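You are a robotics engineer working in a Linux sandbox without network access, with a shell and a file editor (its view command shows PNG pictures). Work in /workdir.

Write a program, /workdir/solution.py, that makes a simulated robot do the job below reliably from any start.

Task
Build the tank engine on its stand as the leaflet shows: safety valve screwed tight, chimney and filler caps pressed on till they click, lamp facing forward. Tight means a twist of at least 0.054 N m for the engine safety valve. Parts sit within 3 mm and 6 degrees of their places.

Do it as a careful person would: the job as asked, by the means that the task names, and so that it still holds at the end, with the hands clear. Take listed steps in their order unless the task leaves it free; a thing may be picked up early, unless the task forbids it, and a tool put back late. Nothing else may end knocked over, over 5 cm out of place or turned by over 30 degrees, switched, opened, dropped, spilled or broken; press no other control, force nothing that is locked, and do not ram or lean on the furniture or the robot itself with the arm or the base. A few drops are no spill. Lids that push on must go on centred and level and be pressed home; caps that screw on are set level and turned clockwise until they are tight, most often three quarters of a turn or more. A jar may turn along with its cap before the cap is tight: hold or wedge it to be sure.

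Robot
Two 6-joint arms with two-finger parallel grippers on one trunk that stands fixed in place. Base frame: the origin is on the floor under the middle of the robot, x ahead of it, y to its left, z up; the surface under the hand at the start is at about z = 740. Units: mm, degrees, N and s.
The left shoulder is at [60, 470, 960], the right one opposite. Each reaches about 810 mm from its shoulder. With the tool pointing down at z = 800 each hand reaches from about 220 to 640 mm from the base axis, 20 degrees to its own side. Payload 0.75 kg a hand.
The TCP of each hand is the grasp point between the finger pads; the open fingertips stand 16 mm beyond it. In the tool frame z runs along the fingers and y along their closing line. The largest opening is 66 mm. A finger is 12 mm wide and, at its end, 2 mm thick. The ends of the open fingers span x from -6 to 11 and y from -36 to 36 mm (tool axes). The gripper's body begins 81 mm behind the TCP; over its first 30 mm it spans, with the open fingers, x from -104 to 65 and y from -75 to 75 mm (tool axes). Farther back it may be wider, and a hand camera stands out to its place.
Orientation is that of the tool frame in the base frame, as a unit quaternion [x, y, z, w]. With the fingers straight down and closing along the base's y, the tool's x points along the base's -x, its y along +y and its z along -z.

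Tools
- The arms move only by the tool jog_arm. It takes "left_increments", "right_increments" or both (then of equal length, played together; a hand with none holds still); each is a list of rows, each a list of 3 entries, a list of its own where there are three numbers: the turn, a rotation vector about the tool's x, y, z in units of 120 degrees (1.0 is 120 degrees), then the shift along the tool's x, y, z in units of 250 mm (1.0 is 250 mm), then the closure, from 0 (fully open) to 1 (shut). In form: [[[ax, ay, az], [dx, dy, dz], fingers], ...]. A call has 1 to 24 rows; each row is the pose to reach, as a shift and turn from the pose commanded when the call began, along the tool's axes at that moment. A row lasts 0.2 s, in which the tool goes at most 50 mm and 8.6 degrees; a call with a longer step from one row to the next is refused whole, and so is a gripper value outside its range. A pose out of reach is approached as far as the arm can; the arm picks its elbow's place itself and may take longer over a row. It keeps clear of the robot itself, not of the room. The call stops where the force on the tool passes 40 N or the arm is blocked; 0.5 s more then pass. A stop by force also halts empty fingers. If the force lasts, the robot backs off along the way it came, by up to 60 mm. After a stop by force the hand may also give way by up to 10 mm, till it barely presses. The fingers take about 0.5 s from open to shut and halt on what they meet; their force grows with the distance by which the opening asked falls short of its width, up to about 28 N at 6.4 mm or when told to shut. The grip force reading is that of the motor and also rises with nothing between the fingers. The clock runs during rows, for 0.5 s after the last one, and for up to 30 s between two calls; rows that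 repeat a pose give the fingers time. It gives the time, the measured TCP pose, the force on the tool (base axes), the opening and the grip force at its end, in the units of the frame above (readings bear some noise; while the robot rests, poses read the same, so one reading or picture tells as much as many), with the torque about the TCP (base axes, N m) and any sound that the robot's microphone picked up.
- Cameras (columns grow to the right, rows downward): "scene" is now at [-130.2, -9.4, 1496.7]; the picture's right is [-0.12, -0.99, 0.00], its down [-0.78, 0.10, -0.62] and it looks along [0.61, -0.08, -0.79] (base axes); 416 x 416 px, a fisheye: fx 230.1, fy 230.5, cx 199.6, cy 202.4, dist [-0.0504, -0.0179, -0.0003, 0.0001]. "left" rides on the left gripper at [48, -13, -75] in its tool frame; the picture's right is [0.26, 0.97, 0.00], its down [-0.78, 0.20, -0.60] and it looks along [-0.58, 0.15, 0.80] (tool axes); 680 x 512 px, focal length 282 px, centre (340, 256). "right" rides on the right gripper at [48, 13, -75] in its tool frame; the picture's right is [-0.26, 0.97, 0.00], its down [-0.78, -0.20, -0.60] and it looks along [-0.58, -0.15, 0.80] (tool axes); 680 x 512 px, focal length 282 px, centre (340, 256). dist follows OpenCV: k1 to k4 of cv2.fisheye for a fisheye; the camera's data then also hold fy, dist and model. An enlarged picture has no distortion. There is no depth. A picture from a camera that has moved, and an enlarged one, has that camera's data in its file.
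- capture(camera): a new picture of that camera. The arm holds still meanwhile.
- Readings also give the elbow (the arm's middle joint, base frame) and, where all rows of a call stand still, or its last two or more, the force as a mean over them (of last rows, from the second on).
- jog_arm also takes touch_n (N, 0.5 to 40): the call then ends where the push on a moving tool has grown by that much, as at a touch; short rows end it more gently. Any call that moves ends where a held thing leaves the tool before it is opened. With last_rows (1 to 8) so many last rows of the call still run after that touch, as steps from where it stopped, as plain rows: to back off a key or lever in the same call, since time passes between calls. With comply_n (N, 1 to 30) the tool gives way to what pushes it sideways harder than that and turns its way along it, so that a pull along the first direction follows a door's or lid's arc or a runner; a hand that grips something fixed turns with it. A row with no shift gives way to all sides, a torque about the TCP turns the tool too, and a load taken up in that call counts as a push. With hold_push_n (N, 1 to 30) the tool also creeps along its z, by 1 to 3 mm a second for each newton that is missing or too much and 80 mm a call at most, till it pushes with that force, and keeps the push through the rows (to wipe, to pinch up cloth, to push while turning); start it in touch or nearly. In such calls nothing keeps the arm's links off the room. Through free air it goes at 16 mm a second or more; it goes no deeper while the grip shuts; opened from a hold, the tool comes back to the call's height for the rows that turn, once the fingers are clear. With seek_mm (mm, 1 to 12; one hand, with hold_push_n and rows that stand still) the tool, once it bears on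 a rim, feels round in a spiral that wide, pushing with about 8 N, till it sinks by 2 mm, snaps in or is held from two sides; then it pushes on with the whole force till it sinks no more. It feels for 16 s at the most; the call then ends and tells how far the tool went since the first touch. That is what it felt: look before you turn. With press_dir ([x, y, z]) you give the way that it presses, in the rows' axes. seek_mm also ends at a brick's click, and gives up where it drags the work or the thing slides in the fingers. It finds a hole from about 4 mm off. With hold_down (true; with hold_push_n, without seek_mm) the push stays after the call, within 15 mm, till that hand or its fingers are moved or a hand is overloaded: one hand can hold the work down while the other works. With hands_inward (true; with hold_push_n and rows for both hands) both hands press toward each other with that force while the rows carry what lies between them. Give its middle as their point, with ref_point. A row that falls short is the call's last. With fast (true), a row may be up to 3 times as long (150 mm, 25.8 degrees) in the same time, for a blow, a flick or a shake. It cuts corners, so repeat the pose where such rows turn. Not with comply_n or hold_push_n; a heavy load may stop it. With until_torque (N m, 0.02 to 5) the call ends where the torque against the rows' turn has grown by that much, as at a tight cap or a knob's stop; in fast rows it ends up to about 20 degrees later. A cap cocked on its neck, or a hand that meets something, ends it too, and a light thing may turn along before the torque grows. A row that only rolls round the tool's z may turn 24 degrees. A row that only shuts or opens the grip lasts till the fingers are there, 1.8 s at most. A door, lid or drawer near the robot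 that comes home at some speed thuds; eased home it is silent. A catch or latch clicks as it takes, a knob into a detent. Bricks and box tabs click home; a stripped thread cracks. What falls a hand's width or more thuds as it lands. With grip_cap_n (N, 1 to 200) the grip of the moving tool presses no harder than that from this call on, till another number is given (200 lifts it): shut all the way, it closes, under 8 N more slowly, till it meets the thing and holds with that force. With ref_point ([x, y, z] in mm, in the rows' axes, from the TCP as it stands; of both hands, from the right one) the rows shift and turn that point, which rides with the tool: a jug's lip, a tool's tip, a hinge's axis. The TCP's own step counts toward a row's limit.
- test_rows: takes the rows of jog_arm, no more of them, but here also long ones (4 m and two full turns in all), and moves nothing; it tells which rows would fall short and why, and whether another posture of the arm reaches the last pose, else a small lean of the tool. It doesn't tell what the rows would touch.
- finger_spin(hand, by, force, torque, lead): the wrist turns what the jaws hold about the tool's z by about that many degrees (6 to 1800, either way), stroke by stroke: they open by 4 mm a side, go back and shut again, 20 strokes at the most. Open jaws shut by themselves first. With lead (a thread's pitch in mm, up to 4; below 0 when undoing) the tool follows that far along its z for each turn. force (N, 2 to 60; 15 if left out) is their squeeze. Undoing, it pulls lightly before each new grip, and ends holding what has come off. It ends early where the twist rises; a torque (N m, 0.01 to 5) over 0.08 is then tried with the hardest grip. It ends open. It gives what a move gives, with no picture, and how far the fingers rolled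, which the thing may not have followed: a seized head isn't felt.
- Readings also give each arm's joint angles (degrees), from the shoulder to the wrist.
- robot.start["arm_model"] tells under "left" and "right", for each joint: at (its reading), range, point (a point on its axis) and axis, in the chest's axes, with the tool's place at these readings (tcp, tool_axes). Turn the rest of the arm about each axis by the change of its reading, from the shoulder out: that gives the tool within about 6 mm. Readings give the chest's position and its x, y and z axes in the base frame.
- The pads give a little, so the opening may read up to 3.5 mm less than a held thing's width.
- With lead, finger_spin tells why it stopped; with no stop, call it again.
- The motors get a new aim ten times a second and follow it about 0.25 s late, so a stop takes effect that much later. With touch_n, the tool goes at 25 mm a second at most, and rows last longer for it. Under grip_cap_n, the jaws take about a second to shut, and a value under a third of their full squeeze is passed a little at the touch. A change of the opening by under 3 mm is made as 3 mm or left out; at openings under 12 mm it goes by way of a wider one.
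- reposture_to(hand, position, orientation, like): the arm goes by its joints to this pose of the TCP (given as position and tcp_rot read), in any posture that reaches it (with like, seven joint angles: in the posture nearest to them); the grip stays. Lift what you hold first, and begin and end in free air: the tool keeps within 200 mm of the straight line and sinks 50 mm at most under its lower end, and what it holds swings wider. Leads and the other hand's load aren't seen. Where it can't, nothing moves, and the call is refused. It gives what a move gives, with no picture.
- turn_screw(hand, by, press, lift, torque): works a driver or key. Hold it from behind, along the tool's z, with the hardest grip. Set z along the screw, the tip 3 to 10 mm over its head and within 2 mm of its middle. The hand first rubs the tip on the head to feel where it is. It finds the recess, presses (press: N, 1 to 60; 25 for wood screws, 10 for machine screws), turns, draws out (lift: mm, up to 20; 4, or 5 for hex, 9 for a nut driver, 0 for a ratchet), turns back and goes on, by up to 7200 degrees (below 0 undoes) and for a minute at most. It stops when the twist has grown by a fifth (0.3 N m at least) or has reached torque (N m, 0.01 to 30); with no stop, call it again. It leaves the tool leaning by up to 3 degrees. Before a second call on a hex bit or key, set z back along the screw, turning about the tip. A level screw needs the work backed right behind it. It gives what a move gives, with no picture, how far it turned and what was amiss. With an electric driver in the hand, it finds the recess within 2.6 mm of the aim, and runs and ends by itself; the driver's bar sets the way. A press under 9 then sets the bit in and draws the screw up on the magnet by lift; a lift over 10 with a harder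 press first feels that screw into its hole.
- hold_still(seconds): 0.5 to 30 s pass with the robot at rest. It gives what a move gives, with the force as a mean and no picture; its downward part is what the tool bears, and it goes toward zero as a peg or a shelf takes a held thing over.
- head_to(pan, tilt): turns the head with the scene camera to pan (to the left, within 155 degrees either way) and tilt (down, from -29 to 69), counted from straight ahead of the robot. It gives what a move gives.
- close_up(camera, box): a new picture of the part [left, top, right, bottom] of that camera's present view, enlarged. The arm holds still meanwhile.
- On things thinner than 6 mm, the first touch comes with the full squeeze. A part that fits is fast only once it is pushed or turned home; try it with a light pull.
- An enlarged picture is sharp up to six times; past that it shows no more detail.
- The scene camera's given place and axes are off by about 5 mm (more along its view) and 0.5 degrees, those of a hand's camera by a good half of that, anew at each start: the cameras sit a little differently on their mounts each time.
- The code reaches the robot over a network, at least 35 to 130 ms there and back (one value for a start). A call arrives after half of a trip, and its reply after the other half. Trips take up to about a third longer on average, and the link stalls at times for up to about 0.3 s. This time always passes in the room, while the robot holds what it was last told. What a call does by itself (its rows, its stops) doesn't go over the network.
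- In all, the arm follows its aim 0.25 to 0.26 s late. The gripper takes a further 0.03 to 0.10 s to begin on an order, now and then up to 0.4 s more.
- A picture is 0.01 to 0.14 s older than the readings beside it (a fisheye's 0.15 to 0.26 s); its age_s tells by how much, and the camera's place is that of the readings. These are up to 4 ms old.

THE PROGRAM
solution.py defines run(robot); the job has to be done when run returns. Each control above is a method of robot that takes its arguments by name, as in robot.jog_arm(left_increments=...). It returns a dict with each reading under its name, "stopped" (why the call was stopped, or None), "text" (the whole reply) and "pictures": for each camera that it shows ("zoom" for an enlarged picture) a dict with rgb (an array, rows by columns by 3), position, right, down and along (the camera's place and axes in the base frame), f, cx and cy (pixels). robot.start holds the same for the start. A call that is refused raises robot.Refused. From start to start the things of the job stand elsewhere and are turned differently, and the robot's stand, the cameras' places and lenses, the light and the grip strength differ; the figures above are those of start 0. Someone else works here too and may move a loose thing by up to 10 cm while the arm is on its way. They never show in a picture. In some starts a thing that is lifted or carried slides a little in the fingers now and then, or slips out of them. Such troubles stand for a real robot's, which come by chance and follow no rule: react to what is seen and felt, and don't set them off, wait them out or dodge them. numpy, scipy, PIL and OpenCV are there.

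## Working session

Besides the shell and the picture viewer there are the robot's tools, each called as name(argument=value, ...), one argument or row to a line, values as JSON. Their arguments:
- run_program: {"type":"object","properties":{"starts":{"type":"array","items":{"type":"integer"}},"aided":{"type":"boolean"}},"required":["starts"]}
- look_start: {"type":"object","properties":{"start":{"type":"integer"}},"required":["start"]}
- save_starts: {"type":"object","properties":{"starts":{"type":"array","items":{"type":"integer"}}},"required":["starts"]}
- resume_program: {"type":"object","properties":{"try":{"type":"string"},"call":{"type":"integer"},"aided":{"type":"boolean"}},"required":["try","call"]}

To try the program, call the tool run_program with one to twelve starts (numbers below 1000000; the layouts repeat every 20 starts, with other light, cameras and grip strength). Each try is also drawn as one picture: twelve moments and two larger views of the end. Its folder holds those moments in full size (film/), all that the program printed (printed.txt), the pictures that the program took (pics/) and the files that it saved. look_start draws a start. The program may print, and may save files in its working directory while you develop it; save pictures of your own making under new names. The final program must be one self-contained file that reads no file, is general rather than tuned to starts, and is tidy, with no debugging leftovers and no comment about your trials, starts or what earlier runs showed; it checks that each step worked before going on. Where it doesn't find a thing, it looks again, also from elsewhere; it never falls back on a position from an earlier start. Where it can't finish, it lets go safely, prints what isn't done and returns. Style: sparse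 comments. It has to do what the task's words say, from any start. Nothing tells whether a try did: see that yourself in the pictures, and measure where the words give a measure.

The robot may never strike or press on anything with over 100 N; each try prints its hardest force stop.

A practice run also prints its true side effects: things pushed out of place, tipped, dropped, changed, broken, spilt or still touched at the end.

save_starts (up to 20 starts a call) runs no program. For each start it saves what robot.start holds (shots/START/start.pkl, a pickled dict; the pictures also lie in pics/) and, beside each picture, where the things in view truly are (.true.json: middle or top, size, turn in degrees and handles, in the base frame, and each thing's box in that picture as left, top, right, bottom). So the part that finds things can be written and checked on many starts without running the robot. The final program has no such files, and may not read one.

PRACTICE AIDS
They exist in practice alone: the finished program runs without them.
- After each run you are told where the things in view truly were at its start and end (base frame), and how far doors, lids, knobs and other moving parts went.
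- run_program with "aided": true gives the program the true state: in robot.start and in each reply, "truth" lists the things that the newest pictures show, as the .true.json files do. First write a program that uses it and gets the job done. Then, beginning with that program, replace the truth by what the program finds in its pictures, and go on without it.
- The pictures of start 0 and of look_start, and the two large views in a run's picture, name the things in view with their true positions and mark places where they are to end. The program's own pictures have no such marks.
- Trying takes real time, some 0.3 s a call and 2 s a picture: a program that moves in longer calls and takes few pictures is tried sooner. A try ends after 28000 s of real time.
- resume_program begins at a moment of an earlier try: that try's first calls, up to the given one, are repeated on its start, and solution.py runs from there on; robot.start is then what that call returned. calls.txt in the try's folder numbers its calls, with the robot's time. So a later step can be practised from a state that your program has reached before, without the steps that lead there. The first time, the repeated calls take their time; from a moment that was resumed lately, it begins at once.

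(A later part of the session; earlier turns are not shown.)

```bash
cd /workdir; cat src/g_scene.py
```

```text
from f_arm import *


# ---------------------------------------------------------------- room for the hand

def hand_skin():
    """Points of a shut hand, how far each goes with half the opening, and the radius that covers the gaps between them."""
    (tip, root), points, radii = SHAPES["finger"].corners[:16].reshape(2, 8, 3)[:, ::2], [], []
    for share in (0, 0.04, 0.09, 0.15, 0.22, 0.3, 0.39, 0.49, 0.6, 0.72, 0.85, 1):
        a, b, c, d = tip + share * (root - tip)
        points += [between(a, c, 4), between(c, d, 1 + int(3 * share)), between(d, b, 4), between(b, a, 1 + int(3 * share))]
        radii += [1.5 * share] * sum(map(len, points[-4:]))
    knuckle = SHAPES["finger"].skin(120)[0]
    points = np.vstack(points + [knuckle[knuckle[:, 2] < -42]])
    radii = np.r_[radii, np.full(len(points) - len(radii), 4)]
    body, normals = SHAPES["palm"].skin(420)[:2]
    body = np.vstack([body[normals[:, 2] > -0.5], SHAPES["palm"].corners])
    return (np.vstack([points, points * [1, -1, 1], body]), np.repeat([1, -1, 0], [len(points), len(points), len(body)]),
            np.r_[radii, radii, np.full(len(body), 5)])


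HAND_POINTS, HAND_SIDES, HAND_RADII = hand_skin()


def hand_points(T, opening):
    """For each tool pose and opening, the points of the hand."""
    R = T[:, :3, :3]
    apart = (R[:, :, 1] * np.reshape(opening, (-1, 1)) / 2)[:, None] * HAND_SIDES[:, None]
    return HAND_POINTS @ np.swapaxes(R, 1, 2) + apart + T[:, None, :3, 3]


def gaps(points, radii, bodies, within=16.0):
    """For each set of balls, how far it stays from the bodies."""
    least = np.full(len(points), within)
    low, high = points.min(1) - within - 5, points.max(1) + within + 5
    for body in bodies:
        corners = apply(body.T, hull_corners(body.shape))
        near = np.flatnonzero(np.all((low < corners.max(0)) & (high > corners.min(0)), 1) & (least > -3))
        sets, nth = np.nonzero(points[near, :, 2] < corners[:, 2].max() + within + 5)
        local = apply(inv(body.T), points[near[sets], nth])
        i = np.flatnonzero(np.all((local > body.shape.low - within - 5) & (local < body.shape.high + within + 5), 1))
        flat = body.kind in ("table", "board")
        np.minimum.at(least, near[sets[i]], body.shape.depth(local[i], within + 5) - (0 if flat else radii[nth[i]]))
    return least


def hand_gaps(T, opening, bodies, within=16.0):
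    opening = np.broadcast_to(opening, len(T))
    return np.concatenate([np.zeros(0)] + [gaps(hand_points(T[i:i + 200], opening[i:i + 200]), HAND_RADII, bodies, within)
                                           for i in range(0, len(T), 200)])


def part_points(shape, T):
    points = np.vstack([shape.skin(500)[0], hull_corners(shape)[::1 + len(hull_corners(shape)) // 60]])
    return points @ np.swapaxes(T[:, :3, :3], 1, 2) + T[:, None, :3, 3]


def part_gaps(shape, T, bodies, within=16.0):
    points = part_points(shape, T)
    return gaps(points, np.zeros(points.shape[1]), bodies, within)


# ---------------------------------------------------------------- what is where

SURE, LIKELY = 0.74, 0.6
PAD = np.array([2.8, 0, 12.5])


def edge_support(views, seen, others):
    """The share of some bodies' edges that the pictures bear out, and the length in sight."""
    lines = outlines(views, seen, others, 1.2, 200)
    length = sum(line.spacing.sum() for line in lines)
    return sum(line.borne_out(1.5) for line in lines) / (length + 1e-9), length


class Scene:
    def __init__(self, robot):
        self.robot, self.arms = robot, [Arm(robot, hand) for hand in HANDS]
        self.bench = self.table = self.leaflet = self.head = None
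        self.floors, self.loose, self.built = [], [], []

    def things(self, *but):
        """All that can hide something."""
        return [body for body in (self.bench, self.table, self.leaflet, *self.built, *self.loose) if body not in but]

    def obstacles(self, *but):
        held = [arm.load for arm in self.arms]
        return [body for body in (*self.floors, self.leaflet, *self.built, *self.loose) if body not in (*but, *held)]

    def on_table(self, places):
        x, y, _ = apply(inv(self.bench.T), places).T
        return (np.abs(x) < 630) & (y < 250) & (y > -420)

    # ---- moving about

    def route(self, arm, goal):
        """A joint path to a pose: up, across at the lowest level that is free, and down."""
        obstacles, start = self.obstacles(), arm.pose(arm.intent)
        across = arm.pose(np.vstack([arm.intent, between(arm.intent, arm.joints(goal), 40)]))

        def room(T):
            gap = hand_gaps(T, max(arm.opening, arm.width), obstacles)
            return np.minimum(gap, part_gaps(arm.load.shape, T @ arm.load.local, obstacles)) if arm.load else gap

        lowest = hand_points(across, OPEN)[..., 2].min(1)
        if arm.load:
            lowest = np.minimum(lowest, part_points(arm.load.shape, across @ arm.load.local)[..., 2].min(1))
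        needed = np.repeat(np.minimum([room(across[:1])[0], 13.5, room(across[-1:])[0]], [4, 13.5, 4]) - 1.5, [6, 21, 6])
        found = []
        for slant in (0, 1):
            for level in self.bench.T[2, 3] + np.array([25, 50, 80, 110, 150, 190, 230, 290]):
                ways = UP + slant * across[:, :3, 2] * [1, 1, 0] / np.minimum(across[:, 2:3, 2], -0.7)
                raised = frame(p=np.maximum(level - lowest, 0)[:, None] * ways) @ across
                poses = np.vstack([straight(start, raised[0], 12), raised, straight(raised[-1], goal, 12)])
                path = np.clip(arm.joints(np.vstack([arm.within_reach(poses[:-1]), poses[-1:]])), Q_LOW - 4, Q_HIGH + 4)
                found.append(((room(arm.pose(path[::2])) - needed).min(), path))
                if found[-1][0] > 0:
                    return path
        spare, path = max(found, key=lambda f: f[0])
        if spare < -3:
            raise Setback("no free way for the hand")
        return path

    def travel(self, arm, goal):
        for other in self.arms:
            if other is not arm:
                self.park(other)
        arm.follow(self.route(arm, goal))

    def park(self, arm):
        q = joints_for(arm.hand, frame(DOWN, SHOULDER[arm.hand] * [1, 1.15, 1] + [280, 0, 70]))
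        if norm(q - arm.q) > 6 and self.bench:
            arm.follow(self.route(arm, arm.pose(q)))
        if not arm.in_step:
            arm.get_in_step()

    # ---- the head's camera

    def overview(self):
        """The whole table, joined from enlarged pictures, with the arms out of the way."""
        for arm in self.arms:
            self.park(arm)
        if self.head is None:
            self.robot.head_to(pan=0, tilt=50)
        picture = self.robot.capture(camera="scene")["pictures"]["scene"]
        given = Camera(pose_of(picture))
        area = np.stack(np.meshgrid(np.arange(230, 830, 20), np.arange(-690, 600, 20), [740, 830]), -1).reshape(-1, 3)
        flat = apply(inv(given.T), area)
        flat = flat[:, :2] / flat[:, 2:]
        slant = np.arctan(norm(flat))
        bent = slant * np.polyval([*picture.get("dist", [])[::-1], 1], slant ** 2)
        pixels = unit(flat) * bent[:, None] * picture["f"] + [picture["cx"], picture["cy"]]
        tiles = []
        for cell in np.unique((pixels - pixels.min(0)) // 64, axis=0):
            corner = np.clip(pixels.min(0) + 64 * cell - 3, 0, np.array(picture["rgb"].shape[1::-1]) - 70).astype(int)
            zoom = self.robot.close_up(camera="scene", box=[*corner.tolist(), *(corner + 70).tolist()])["pictures"]["zoom"]
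            tiles.append(view_of(zoom, Camera(pose_of(zoom))))
        view = mosaic(tiles, given, 1100, flat.min(0), flat.max(0))
        view.screens = [Body("shroud", SHAPES["shroud"], arm.tool.T) for arm in self.arms]
        view.camera = self.head = self.head or given
        return view

    def find_fixtures(self):
        view = self.overview()
        self.bench = find_bench(view, 749)
        if self.bench is None:
            self.head = None
            raise Setback("the stand isn't in sight")
        self.table = Body("table", SHAPES["table"], self.bench.T)
        self.floors = [self.table] + [Body(kind, SHAPES[kind], self.bench.T) for kind in ("board", "fixtures")]
        self.leaflet = find_leaflet(Canvas(view, [self.bench, self.table], 4), self.bench)
        return view

    def missing(self):
        kinds = [part.kind for part in self.loose + self.built]
        return [kind for kind, count in KIT.items() for _ in range(count - kinds.count(kind))]

    def find_parts(self, view, step):
        """Searches a picture for the parts whose places aren't known."""
        canvas = Canvas(view, self.things(), step)
        for kind in self.missing():
            found = search(canvas, kind, self.things(), [self.bench, self.table], self.on_table)
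            if found and found[0][0].match > 0.6 and found[0][0].total > 0:
                part = found[0][1]
                part.rivals = [other.T for _, other in found[1:4]]
                self.loose.append(part)
                canvas.add(part)

    # ---- the hands' cameras

    def look(self, arm, fingers=False):
        """A picture from a hand, whose true pose is then learnt from the bench and the engine in it."""
        view = arm.view()
        if fingers:
            arm.find_fingers(view)
        self.locate(arm, view)
        return view

    def locate(self, arm, view):
        tool, spread = arm.tool, arm.doubt()
        blur = np.sqrt(np.trace(spread[:3, :3])) + 3 * np.sqrt(np.trace(spread[3:, 3:]))
        marks = [self.bench] + [part for part in self.built if part.shape.radius > 40]
        free = {tool: spread} | {part: leeway(0.3, 0.2) for part in marks if part.kind == "chassis"}
        start, others = {body: body.local for body in free}, self.things(*marks)
        if blur > 6:
            large, found = marks + [part for part in self.loose if part.shape.radius > 25], []
            for attempt in range(10):
                tool.local = start[tool]
                nudge(tool, 0.8 * bool(attempt) * RANDOM.multivariate_normal(np.zeros(6), spread))
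                fit([view], large, {tool: 4 * spread}, (), np.geomspace(1.5 * blur, 2.5, 4), 100, start)
                found.append((edge_support([view], large, [])[0], tool.local))
                if found[-1][0] > 0.66:
                    break
            tool.local = max(found, key=lambda f: f[0])[1]
            spreads = fit([view], marks, free, others, (4, 2, 1.2), 400, start)
        else:
            spreads = fit([view], marks, free, others, (3 + 1.5 * blur, 2, 1.2), 400, start, guesses=400)
        if edge_support([view], marks, others)[0] > 0.5:
            arm.learn(spreads[tool])
            balance_by_board(view, self.bench, self.things(self.bench))
        else:
            for body, local in start.items():
                body.local = local

    def vantage(self, arm, point, distance, toward=None, count=3000):
        """A free pose from which a hand's camera sees a point from about that far, and along a direction if given."""
        R = about("z", RANDOM.uniform(0, 360, count)) @ rot(RANDOM.normal(0, 17, (count, 3)) * [1, 1, 0]) @ DOWN
        rays = unit(np.c_[RANDOM.uniform(-0.3, 0.3, count), RANDOM.uniform(-0.6, -0.3, count), np.ones(count)])
        away = distance * RANDOM.uniform(1, 1.8, count)
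        in_tool = apply(arm.camera.local, rays * away[:, None])
        T = frame(R, point - np.einsum("nij,nj->ni", R, in_tool))
        q, sight = arm.joints(T), R @ arm.camera.local[:3, :3] @ rays[..., None]
        cost = np.abs(q - arm.q).max(1) / 60 + 2 * away / distance + np.where(joint_room(q) > 6, 0, np.inf)
        cost += 0 if toward is None else angle(sight[..., 0], toward) / 8
        best = np.argsort(cost)[:150]
        best = best[np.isfinite(cost[best]) & (hand_gaps(T[best], arm.opening, self.obstacles(), 25.0) > 20)]
        return T[best[0]] if len(best) else None

    def calibrate(self, arm):
        """Learns an arm's errors from views of the bench, and its camera's place from its fingers in them."""
        side = np.sign(SHOULDER[arm.hand][1])
        middle = self.bench.T[:3, 3] + [-40, 0, 0]
        for opening, out, toward in ((50, 230, (1, -0.5, -1.6)), (28, 120, (0, -1, -1.3)), (12, 200, (0.5, 0.6, -1.6))):
            goal = self.vantage(arm, middle + [0, side * (out + max(0, -side * middle[1])), 0], 240, np.multiply(toward, [1, side, 1]))
            if goal is not None:
                arm.opening = opening
                self.travel(arm, goal)
                self.look(arm, fingers=True)

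    def examine(self, arm, part):
        """Fits a loose part to a near view; one that isn't as thought is looked for around its place. False if it's gone."""
        view = self.look(arm)
        others, grounds = self.things(part), [self.bench, self.table, *self.built[2:]]
        near = arm.close_up(view, part)
        poses = [part.T] + ([*part.rivals, *look_alikes(part)] if part.rivals is not None else [])
        found = ranked([polish(near, part.at(T), others, grounds) for T in poses if norm(part.at(T).middle - part.middle) < 25])
        if found[0][0].match < SURE:
            def allowed(places):
                return norm(places - part.middle) < 130 + part.shape.radius

            wider = search(Canvas(view, others, 1 if part.shape.radius < 30 else 2), part.kind, others, grounds, allowed)
            if wider and wider[0][0].match > 0.5:
                near = arm.close_up(view, wider[0][1])
                poses = [body.T for _, body in wider[:3] + found[:1]] + look_alikes(wider[0][1])
                found = ranked([polish(near, part.at(T), others, grounds) for T in poses])
        proof, best = found[0]
        if proof.match < LIKELY:
            self.loose.remove(part)
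            return False
        part.T, part.rivals = nearest_twin(part.kind, best.T, part.T), None
        return True

    def look_at_load(self, arm):
        """Learns how the held part sits in the fingers."""
        part, view = arm.load, self.look(arm)
        near, others, axes, start = arm.close_up(view, part), self.things(part), arm.tool.T[:3, :3], part.T
        fit([near], [part], {part: leeway([1, 0.5, 1], [1.5, 4, 1.5], axes)}, others, (3, 1.5, 1))
        found = [(evidence([near], part, others), part.at(part.T))]
        for turn, slide in () if found[0][0].match > SURE else [(a, d) for a in (0, -12, 12, -28, 28) for d in (0, 6)]:
            other = part.at(shift(0, 0, -slide) @ turned(start, rot(turn * axes[:, 1]), apply(arm.tool.T, PAD)))
            fit([near], [other], {other: leeway([4, 1, 4], [5, 12, 5], axes)}, others, (8, 4, 2, 1), 150)
            found.append((evidence([near], other, others), other))
        proof, best = max(found, key=lambda f: f[0].total)
        part.T = best.T
        return proof.match > LIKELY
```

```bash
cd /workdir; cat src/h_plan.py
```

```text
from g_scene import *


# ---------------------------------------------------------------- ways to hold a part

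TIP = np.array([2.8, 0, 17.0])
Grasps = namedtuple("Grasps", "tool width cost")
# Where on the pad a part is met: aside of its middle line and behind its tip, and a cost.
BITES = ((0, 5.5, 0), (0, 3, 0.6), (3, 3, 1.6), (-3, 3, 1.6))
PLAIN = ("wheelset", "chassis", "toolbox", "sand dome", "steam dome", "bunker", "gas tank", "cab")


def level_axis(degrees):
    return about("z", degrees)[:, 1]


def rolled_axis(degrees):
    return about("x", degrees)[:, 1]


def pinches(kind):
    """Where a part can be pinched: the middle, the closing line, the width there and a cost."""
    X, Y, Z = np.eye(3)
    turns, rolls = range(0, 180, 15), (0, -12, 12, -24, 24, -36, 36, -48, 48)
    return {
        "wheelset": [((0, 0, 0), X, 7, 0)],
        "chassis": [((3, s * 31, -3.5), Y, 30, 0) for s in SIDES],
        "toolbox": [((0, 0, 9), Y, 15.5, 0), ((0, 0, 9), X, 30.5, 0.3), ((0, 0, 9), Z, 17.6, 1)],
        "tank": [((x, 0, 19), Y, 21, abs(x) / 25) for x in (-42, -28, -14, 0, 14, 28, 42)]
                + [((40, 0, 32.5), level_axis(a), 7.7, 8) for a in (45, 90, 135)] + [((0, 0, 14.5), Z, 29, 2)],
        "lamp": [((0, 0, 13), level_axis(a), 14, 0) for a in range(-45, 46, 15)] + [((1, 0, 13), X, 16.2, 1), ((0, 0, 12.5), Z, 25, 2)],
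        "smokebox": [((0, 0, 36), rolled_axis(a), 48, abs(a) / 30) for a in rolls]
                    + [((2, y, z), X, 39.5, 1) for y, z in ((0, 51), (11, 36), (-11, 36))]
                    + [((0, 0, 65.5), level_axis(a), 9.6, 3) for a in turns],
        "boiler": [((x, 0, 36), rolled_axis(a), 42, abs(x) / 20 + abs(a) / 30) for x in (-35, -5, 8, 36) for a in rolls]
                  + [((3, 0, 62), level_axis(a), 13, 3) for a in turns] + [((-33, 0, 61.5), level_axis(a), 16, 5) for a in turns],
        "valve": [((0, 0, 14), Y, 16, 0), ((0, 0, 18), Y, 16, 0.3), ((0, 0, 8.5), Z, 30.6, 2)],
        "sand dome": [((0, 0, 9), Y, 20.8, 0)],
        "steam dome": [((0, 0, 11), Y, 24.9, 0)],
        "bunker": [((0, y, 25), X, 18.5, abs(y) / 25) for y in (-16, 0, 16)] + [((0, 0, 22), Y, 60, 1.5)],
        "gas tank": [((0, 0, z), Y, 25.5, abs(z - 26) / 25) for z in (18, 26, 33)],
        "cab": [((0, y, z), X, 45, abs(y) / 25) for y, z in ((0, 74), (0, 58), (-9, 74), (9, 74), (-30, 45), (30, 45))]
               + [((x, s * 42.75, 79), Y, 2.5, 4) for x in (-9, 0, 9) for s in SIDES]
               + [((s * 21.25, 0, 77), X, 2.5, 3) for s in SIDES],
        "roof": [((0, 0, 20), X, 17.8, 0), ((0, 0, 20), Y, 17.8, 0.3)] + [((0, y, 10), X, 53, 1 + abs(y) / 25) for y in (-20, 0, 20)],
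        "cap": [((0, 0, 6.5), Y, 15, 0), ((0, 0, 8.5), Y, 15, 0.6), ((0, 0, 10.3), Y, 15, 1.5), ((0, 0, 6.1), Z, 12.3, 2)],
        "chimney": [((0, 0, z), Y, 15.5, abs(z - 26) / 20) for z in (16, 24, 31)] + [((0, 0, 44), Y, 21.6, 2), ((0, 0, 24), Z, 48, 3)],
    }[kind]


@cache
def grasps(kind):
    """Poses of the tool in a part's frame at which the pads, and nothing else, meet the part."""
    part, found = Body(kind, SHAPES[kind], np.eye(4)), []
    for middle, axis, width, cost in pinches(kind):
        x = unit(np.cross(axis, UP if abs(axis[2]) < 0.9 else [1, 0, 0]))
        flips = [axis] if kind in ROUND and not axis[2] else [axis, -axis]
        leans = np.arange(-180, 180, 7.5)
        if kind == "wheelset" or kind in ROUND and axis[2]:
            leans = leans[np.abs(leans) < (16 if kind == "wheelset" else 6)]
        for y in flips:
            z = rot(np.multiply.outer(leans, axis)) @ np.cross(x, -axis)
            R = np.stack([np.cross(y, z), np.broadcast_to(y, z.shape), z], -1)
            for aside, bite, toll in BITES[:4 if kind == "cap" else 1 if kind in PLAIN else 2]:
                T = frame(R, middle - R @ (TIP + [aside, 0, -bite]))
                T = T[hand_gaps(T, width + 2.4, [part], 3.0) > -0.6] if width < 63 else T
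                T = T[pad_gaps(T, width, part) > -0.7]
                found += [(pose, width, cost + toll) for pose in T]
    return Grasps(*map(np.array, zip(*found)))


def pad_gaps(T, width, part):
    points = hand_points(T, width)[:, HAND_POINTS[:, 2] > -12]
    return gaps(points, np.zeros(points.shape[1]), [part], 3.0)


# ---------------------------------------------------------------- plans to bring a part to its place

Leg = namedtuple("Leg", "cost arm grasp width spare source target final")
PICK_SPARE, DROP_SPARE, REGRASP = 11, 4, 4
HAVENS = np.array([(340, 0), (400, 130), (400, -130), (420, 330), (420, -330), (560, 260), (560, -260)])
CELL = 4


def strain(arm, T, rise, weight=0):
    """How awkward tool poses are for an arm, also when raised; infinite where it can't take them."""
    cost = (angle(T[..., :3, 2], -UP) / 45) ** 2 + (angle(T[..., :3, :3] @ arm.camera.local[:3, 2], -UP) / 70) ** 2
    for q in (arm.joints(T), arm.joints(shift(0, 0, rise) @ T)):
        room = np.minimum(q - Q_LOW, Q_HIGH - q)
        cost = cost + np.where(room.min(-1) > 0, np.sum(np.maximum(1 - room / [5, 10, 16 + 40 * weight, 15, 12, 10], 0) ** 2, -1), np.inf)
    wrist = (T[..., :3, 3] - WRIST * T[..., :3, 2] - SHOULDER[arm.hand])[..., :2]
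    return np.where(norm(wrist) > 200, cost, np.inf)


def crowding(gap):
    return np.where(gap > 0.3, 3 * np.maximum(1 - gap / 4, 0) ** 2 + 0.5 * np.maximum(1 - gap / 12, 0), np.inf)


def stances(kind):
    """Poses, on a top at height 0, in which a part may be put down on its way."""
    turns, heights = rests(SHAPES[kind])
    if kind == "wheelset":
        return [shift(0, 0, 21)]
    poses = [] if kind == "valve" else [shift(0, 0, -SHAPES[kind].low[2])]
    ups = turns[np.argmin(np.abs(turns[:, 2, 2])), 2:] if kind in ROUND else np.vstack([np.eye(3)[:2], -np.eye(3)[:2]])
    for up in () if kind in ("chassis", "roof") else ups:
        k = np.argmax(turns[:, 2] @ up)
        if angle(turns[k, 2], up) < 16:
            poses.append(frame(turns[k], heights[k] * UP - turns[k] @ SHAPES[kind].middle))
    return poses


def floor_plan(scene, obstacles):
    """Cells of the board and the table, with their distance from any thing and from any edge."""
    low, size = np.array([-620, -200]), (110, 310)
    taken, edges = np.zeros(size, np.uint8), np.ones(size, np.uint8)

    def outline(corners):
        return cv2.convexHull(np.int32(np.round((corners[:, :2] - low) / CELL)))

    for body in obstacles:
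        corners = apply(inv(scene.bench.T) @ body.T, body.shape.corners)
        if body.kind in ("table", "board"):
            cv2.polylines(edges, [outline(corners)], True, 0)
        else:
            for piece in np.split(corners, body.shape.first_corner[1:]):
                cv2.fillConvexPoly(taken, outline(piece), 1)
    x, y = np.meshgrid(low[0] + CELL * np.arange(size[1]), low[1] + CELL * np.arange(size[0]))
    level = np.where((np.abs(x) < 380) & (np.abs(y - 45) < 155), 0, -9)
    return np.stack([x, y, level], -1), [CELL * cv2.distanceTransform(free, cv2.DIST_L2, 5) for free in (1 - taken, edges)]


class Planner:
    """Finds the cheapest chain of picks and put-downs, by either arm, that ends at a part's seat.

    Ghosts are the parts that will be on the engine by the time this one is due."""

    def __init__(self, scene, part, seat, rise, ghosts=(), ignored=()):
        self.scene, self.part, self.seat, self.rise = scene, part, seat, rise
        self.twins, self.weight = symmetries(part.kind, 48), WEIGHTS.get(part.kind, 0)
        self.obstacles, self.ghosts = scene.obstacles(part, *ignored), list(ghosts)
        self.holder = next((arm for arm in scene.arms if arm.load is part), None)
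        self.grasps = grasps(part.kind)
        if self.holder:
            held = inv(part.local)[None], [self.holder.width], [np.inf]
            self.grasps = Grasps(*map(np.concatenate, zip(self.grasps, held)))

    def holds(self, pose, spare, rise, obstacles, wanted=True):
        """For each arm and grasp: the least cost of it on the part at a pose, and the twin of that pose that gives it."""
        tool, width, _ = self.grasps
        poses = pose @ self.twins
        T = poses[None] @ tool[:, None]
        steep = (T[..., 2, 2] < -0.25) & np.reshape(wanted, (-1, 1))
        cost = np.full((2,) + steep.shape, np.inf)
        for k, arm in enumerate(self.scene.arms):
            cost[k, steep] = strain(arm, T[steep], rise, self.weight)
        able = np.isfinite(cost).any(0)
        cost[:, able] += crowding(hand_gaps(T[able], np.minimum(width + spare, OPEN)[np.nonzero(able)[0]], obstacles, 12.0))
        return cost.min(2), poses[cost.argmin(2)]

    def picks(self, obstacles, shunned=()):
        """For each arm and grasp: the least cost of picking the part up, the pose that it's taken for, and the spare opening.

        Where no good grasp is in reach, the pads may twist a light part into one."""
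        part, found = self.part, []
        tries = [(0, PICK_SPARE, 0), (0, 5, 1.5)] + [(s * a, PICK_SPARE + a / 3, 2 + a / 8) for a in (12, 24, 36) for s in SIDES]
        for twist, spare, toll in tries[:2 if part.kind == "chassis" else None]:
            if found and min(cost.min() for cost, *_ in found) < toll + 1.5:
                break
            cost, poses = self.holds(turned(part.T, about("z", twist), part.middle), spare, 15, obstacles)
            k, g = np.nonzero(np.isfinite(cost))
            T = poses[k, g] @ self.grasps.tool[g]
            if twist:
                cost[k, g] += crowding(hand_gaps(T, np.minimum(self.grasps.width[g] + spare, OPEN), [part], 4.0))
            for arm, failed in shunned:
                cost[k, g] += 5 * (k == self.scene.arms.index(arm)) * (np.sum(T[:, :3, :3] * failed[:3, :3], (1, 2)) > 2.9)
            found.append((cost + toll + self.grasps.cost, poses, np.full(cost.shape, spare)))
        costs, poses, spares = map(np.array, zip(*found))
        best = (costs.argmin(0), *np.indices(costs.shape[1:]))
        return costs[best], poses[best], spares[best]

    def stages(self):
        """Poses for putting the part down, with the cost of each arm and grasp there, heeding only the top below."""
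        scene, (tool, width, _) = self.scene, self.grasps
        floor = Body("board", SHAPES["board"], np.eye(4))
        cells, (room, inland) = floor_plan(scene, self.obstacles + self.ghosts)
        places = apply(scene.bench.T, cells)
        remote = norm(places[None, ..., :2] - HAVENS[:, None, None])
        for stance in stances(self.part.kind):
            upright = self.part.kind in ROUND and stance[2, 2] > 0.99
            local = (stance @ self.twins)[None] @ tool[:, None]
            cost = np.full(local.shape[:2], np.inf)
            steep = local[..., 2, 2] < -0.5
            cost[steep] = crowding(hand_gaps(local[steep], np.minimum(width + PICK_SPARE, OPEN)[np.nonzero(steep)[0]], [floor], 12.0))
            g, s = np.nonzero(np.isfinite(cost))
            for yaw in frame(about("z", np.arange(0, 1 if upright else 360, 20))) if len(g) else ():
                foot = np.round(apply(yaw @ stance, hull_corners(self.part.shape))[:, :2] / CELL).astype(np.int32)
                middle = np.abs(foot).max()
                kernel = cv2.fillConvexPoly(np.zeros((2 * middle + 1,) * 2, np.uint8), cv2.convexHull(foot + middle), 1)
                clear, level = (cv2.erode(x, kernel, borderValue=0) for x in (room, inland))
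                worth = np.where((clear > 10) & (level > 6), np.minimum(clear, 55) + np.minimum(level, 20), -np.inf) - 0.25 * remote
                for k in {np.argmax(w) for w in worth if np.isfinite(w.max())}:
                    pose = scene.bench.T @ shift(cells.reshape(-1, 3)[k]) @ yaw
                    costs = np.full((2, len(tool)), np.inf)
                    for row, arm in zip(costs, scene.arms):
                        np.minimum.at(row, g, strain(arm, pose @ local[g, s], 15, self.weight) + cost[g, s])
                    yield pose @ stance, costs + max(1 - clear.ravel()[k] / 40, 0)

    def first_leg(self, shunned=(), early=False):
        """What to do next with the part, or None; early, it only goes to where it can be fetched from later."""
        scene, grasp, later = self.scene, self.grasps, self.obstacles + self.ghosts
        if self.holder:
            first = np.full((2, len(grasp.tool)), np.inf)
            first[scene.arms.index(self.holder), -1] = 0
            sources, spares = np.broadcast_to(self.part.T, first.shape + (4, 4)), np.full(first.shape, PICK_SPARE)
        else:
            first, sources, spares = self.picks(self.obstacles, shunned)

        def leg(entry, targets, rest, final):
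            k, g = np.unravel_index((first + entry).argmin(), first.shape)
            return Leg(first[k, g] + entry[k, g] + rest, scene.arms[k], grasp.tool[g], grasp.width[g], spares[k, g],
                       sources[k, g], targets[k, g], final)

        last, targets = self.holds(self.seat, DROP_SPARE, self.rise, later)
        best = leg(last, targets, np.inf if early else 0, True)
        stages = list(self.stages()) if best.cost > (20 if self.holder else 9) and np.isfinite(first).any() else []
        costs, checked = np.array([cost for _, cost in stages]), {}
        for _ in range(25 if stages else 0):
            onward = last
            for _ in range(3):
                rest = (costs + grasp.cost + onward).min((1, 2)) + REGRASP
                onward = np.minimum(last, (costs + rest[:, None, None]).min(0))
            total = (first + costs).min((1, 2)) + rest
            i = total.argmin()
            if not total[i] < best.cost:
                break
            if i in checked:
                best = leg(costs[i], checked[i], rest[i], False)
                break
            costs[i], checked[i] = self.holds(stages[i][0], PICK_SPARE, 15, later, np.isfinite(costs[i]).any(0))
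        return best if np.isfinite(best.cost) else None
```

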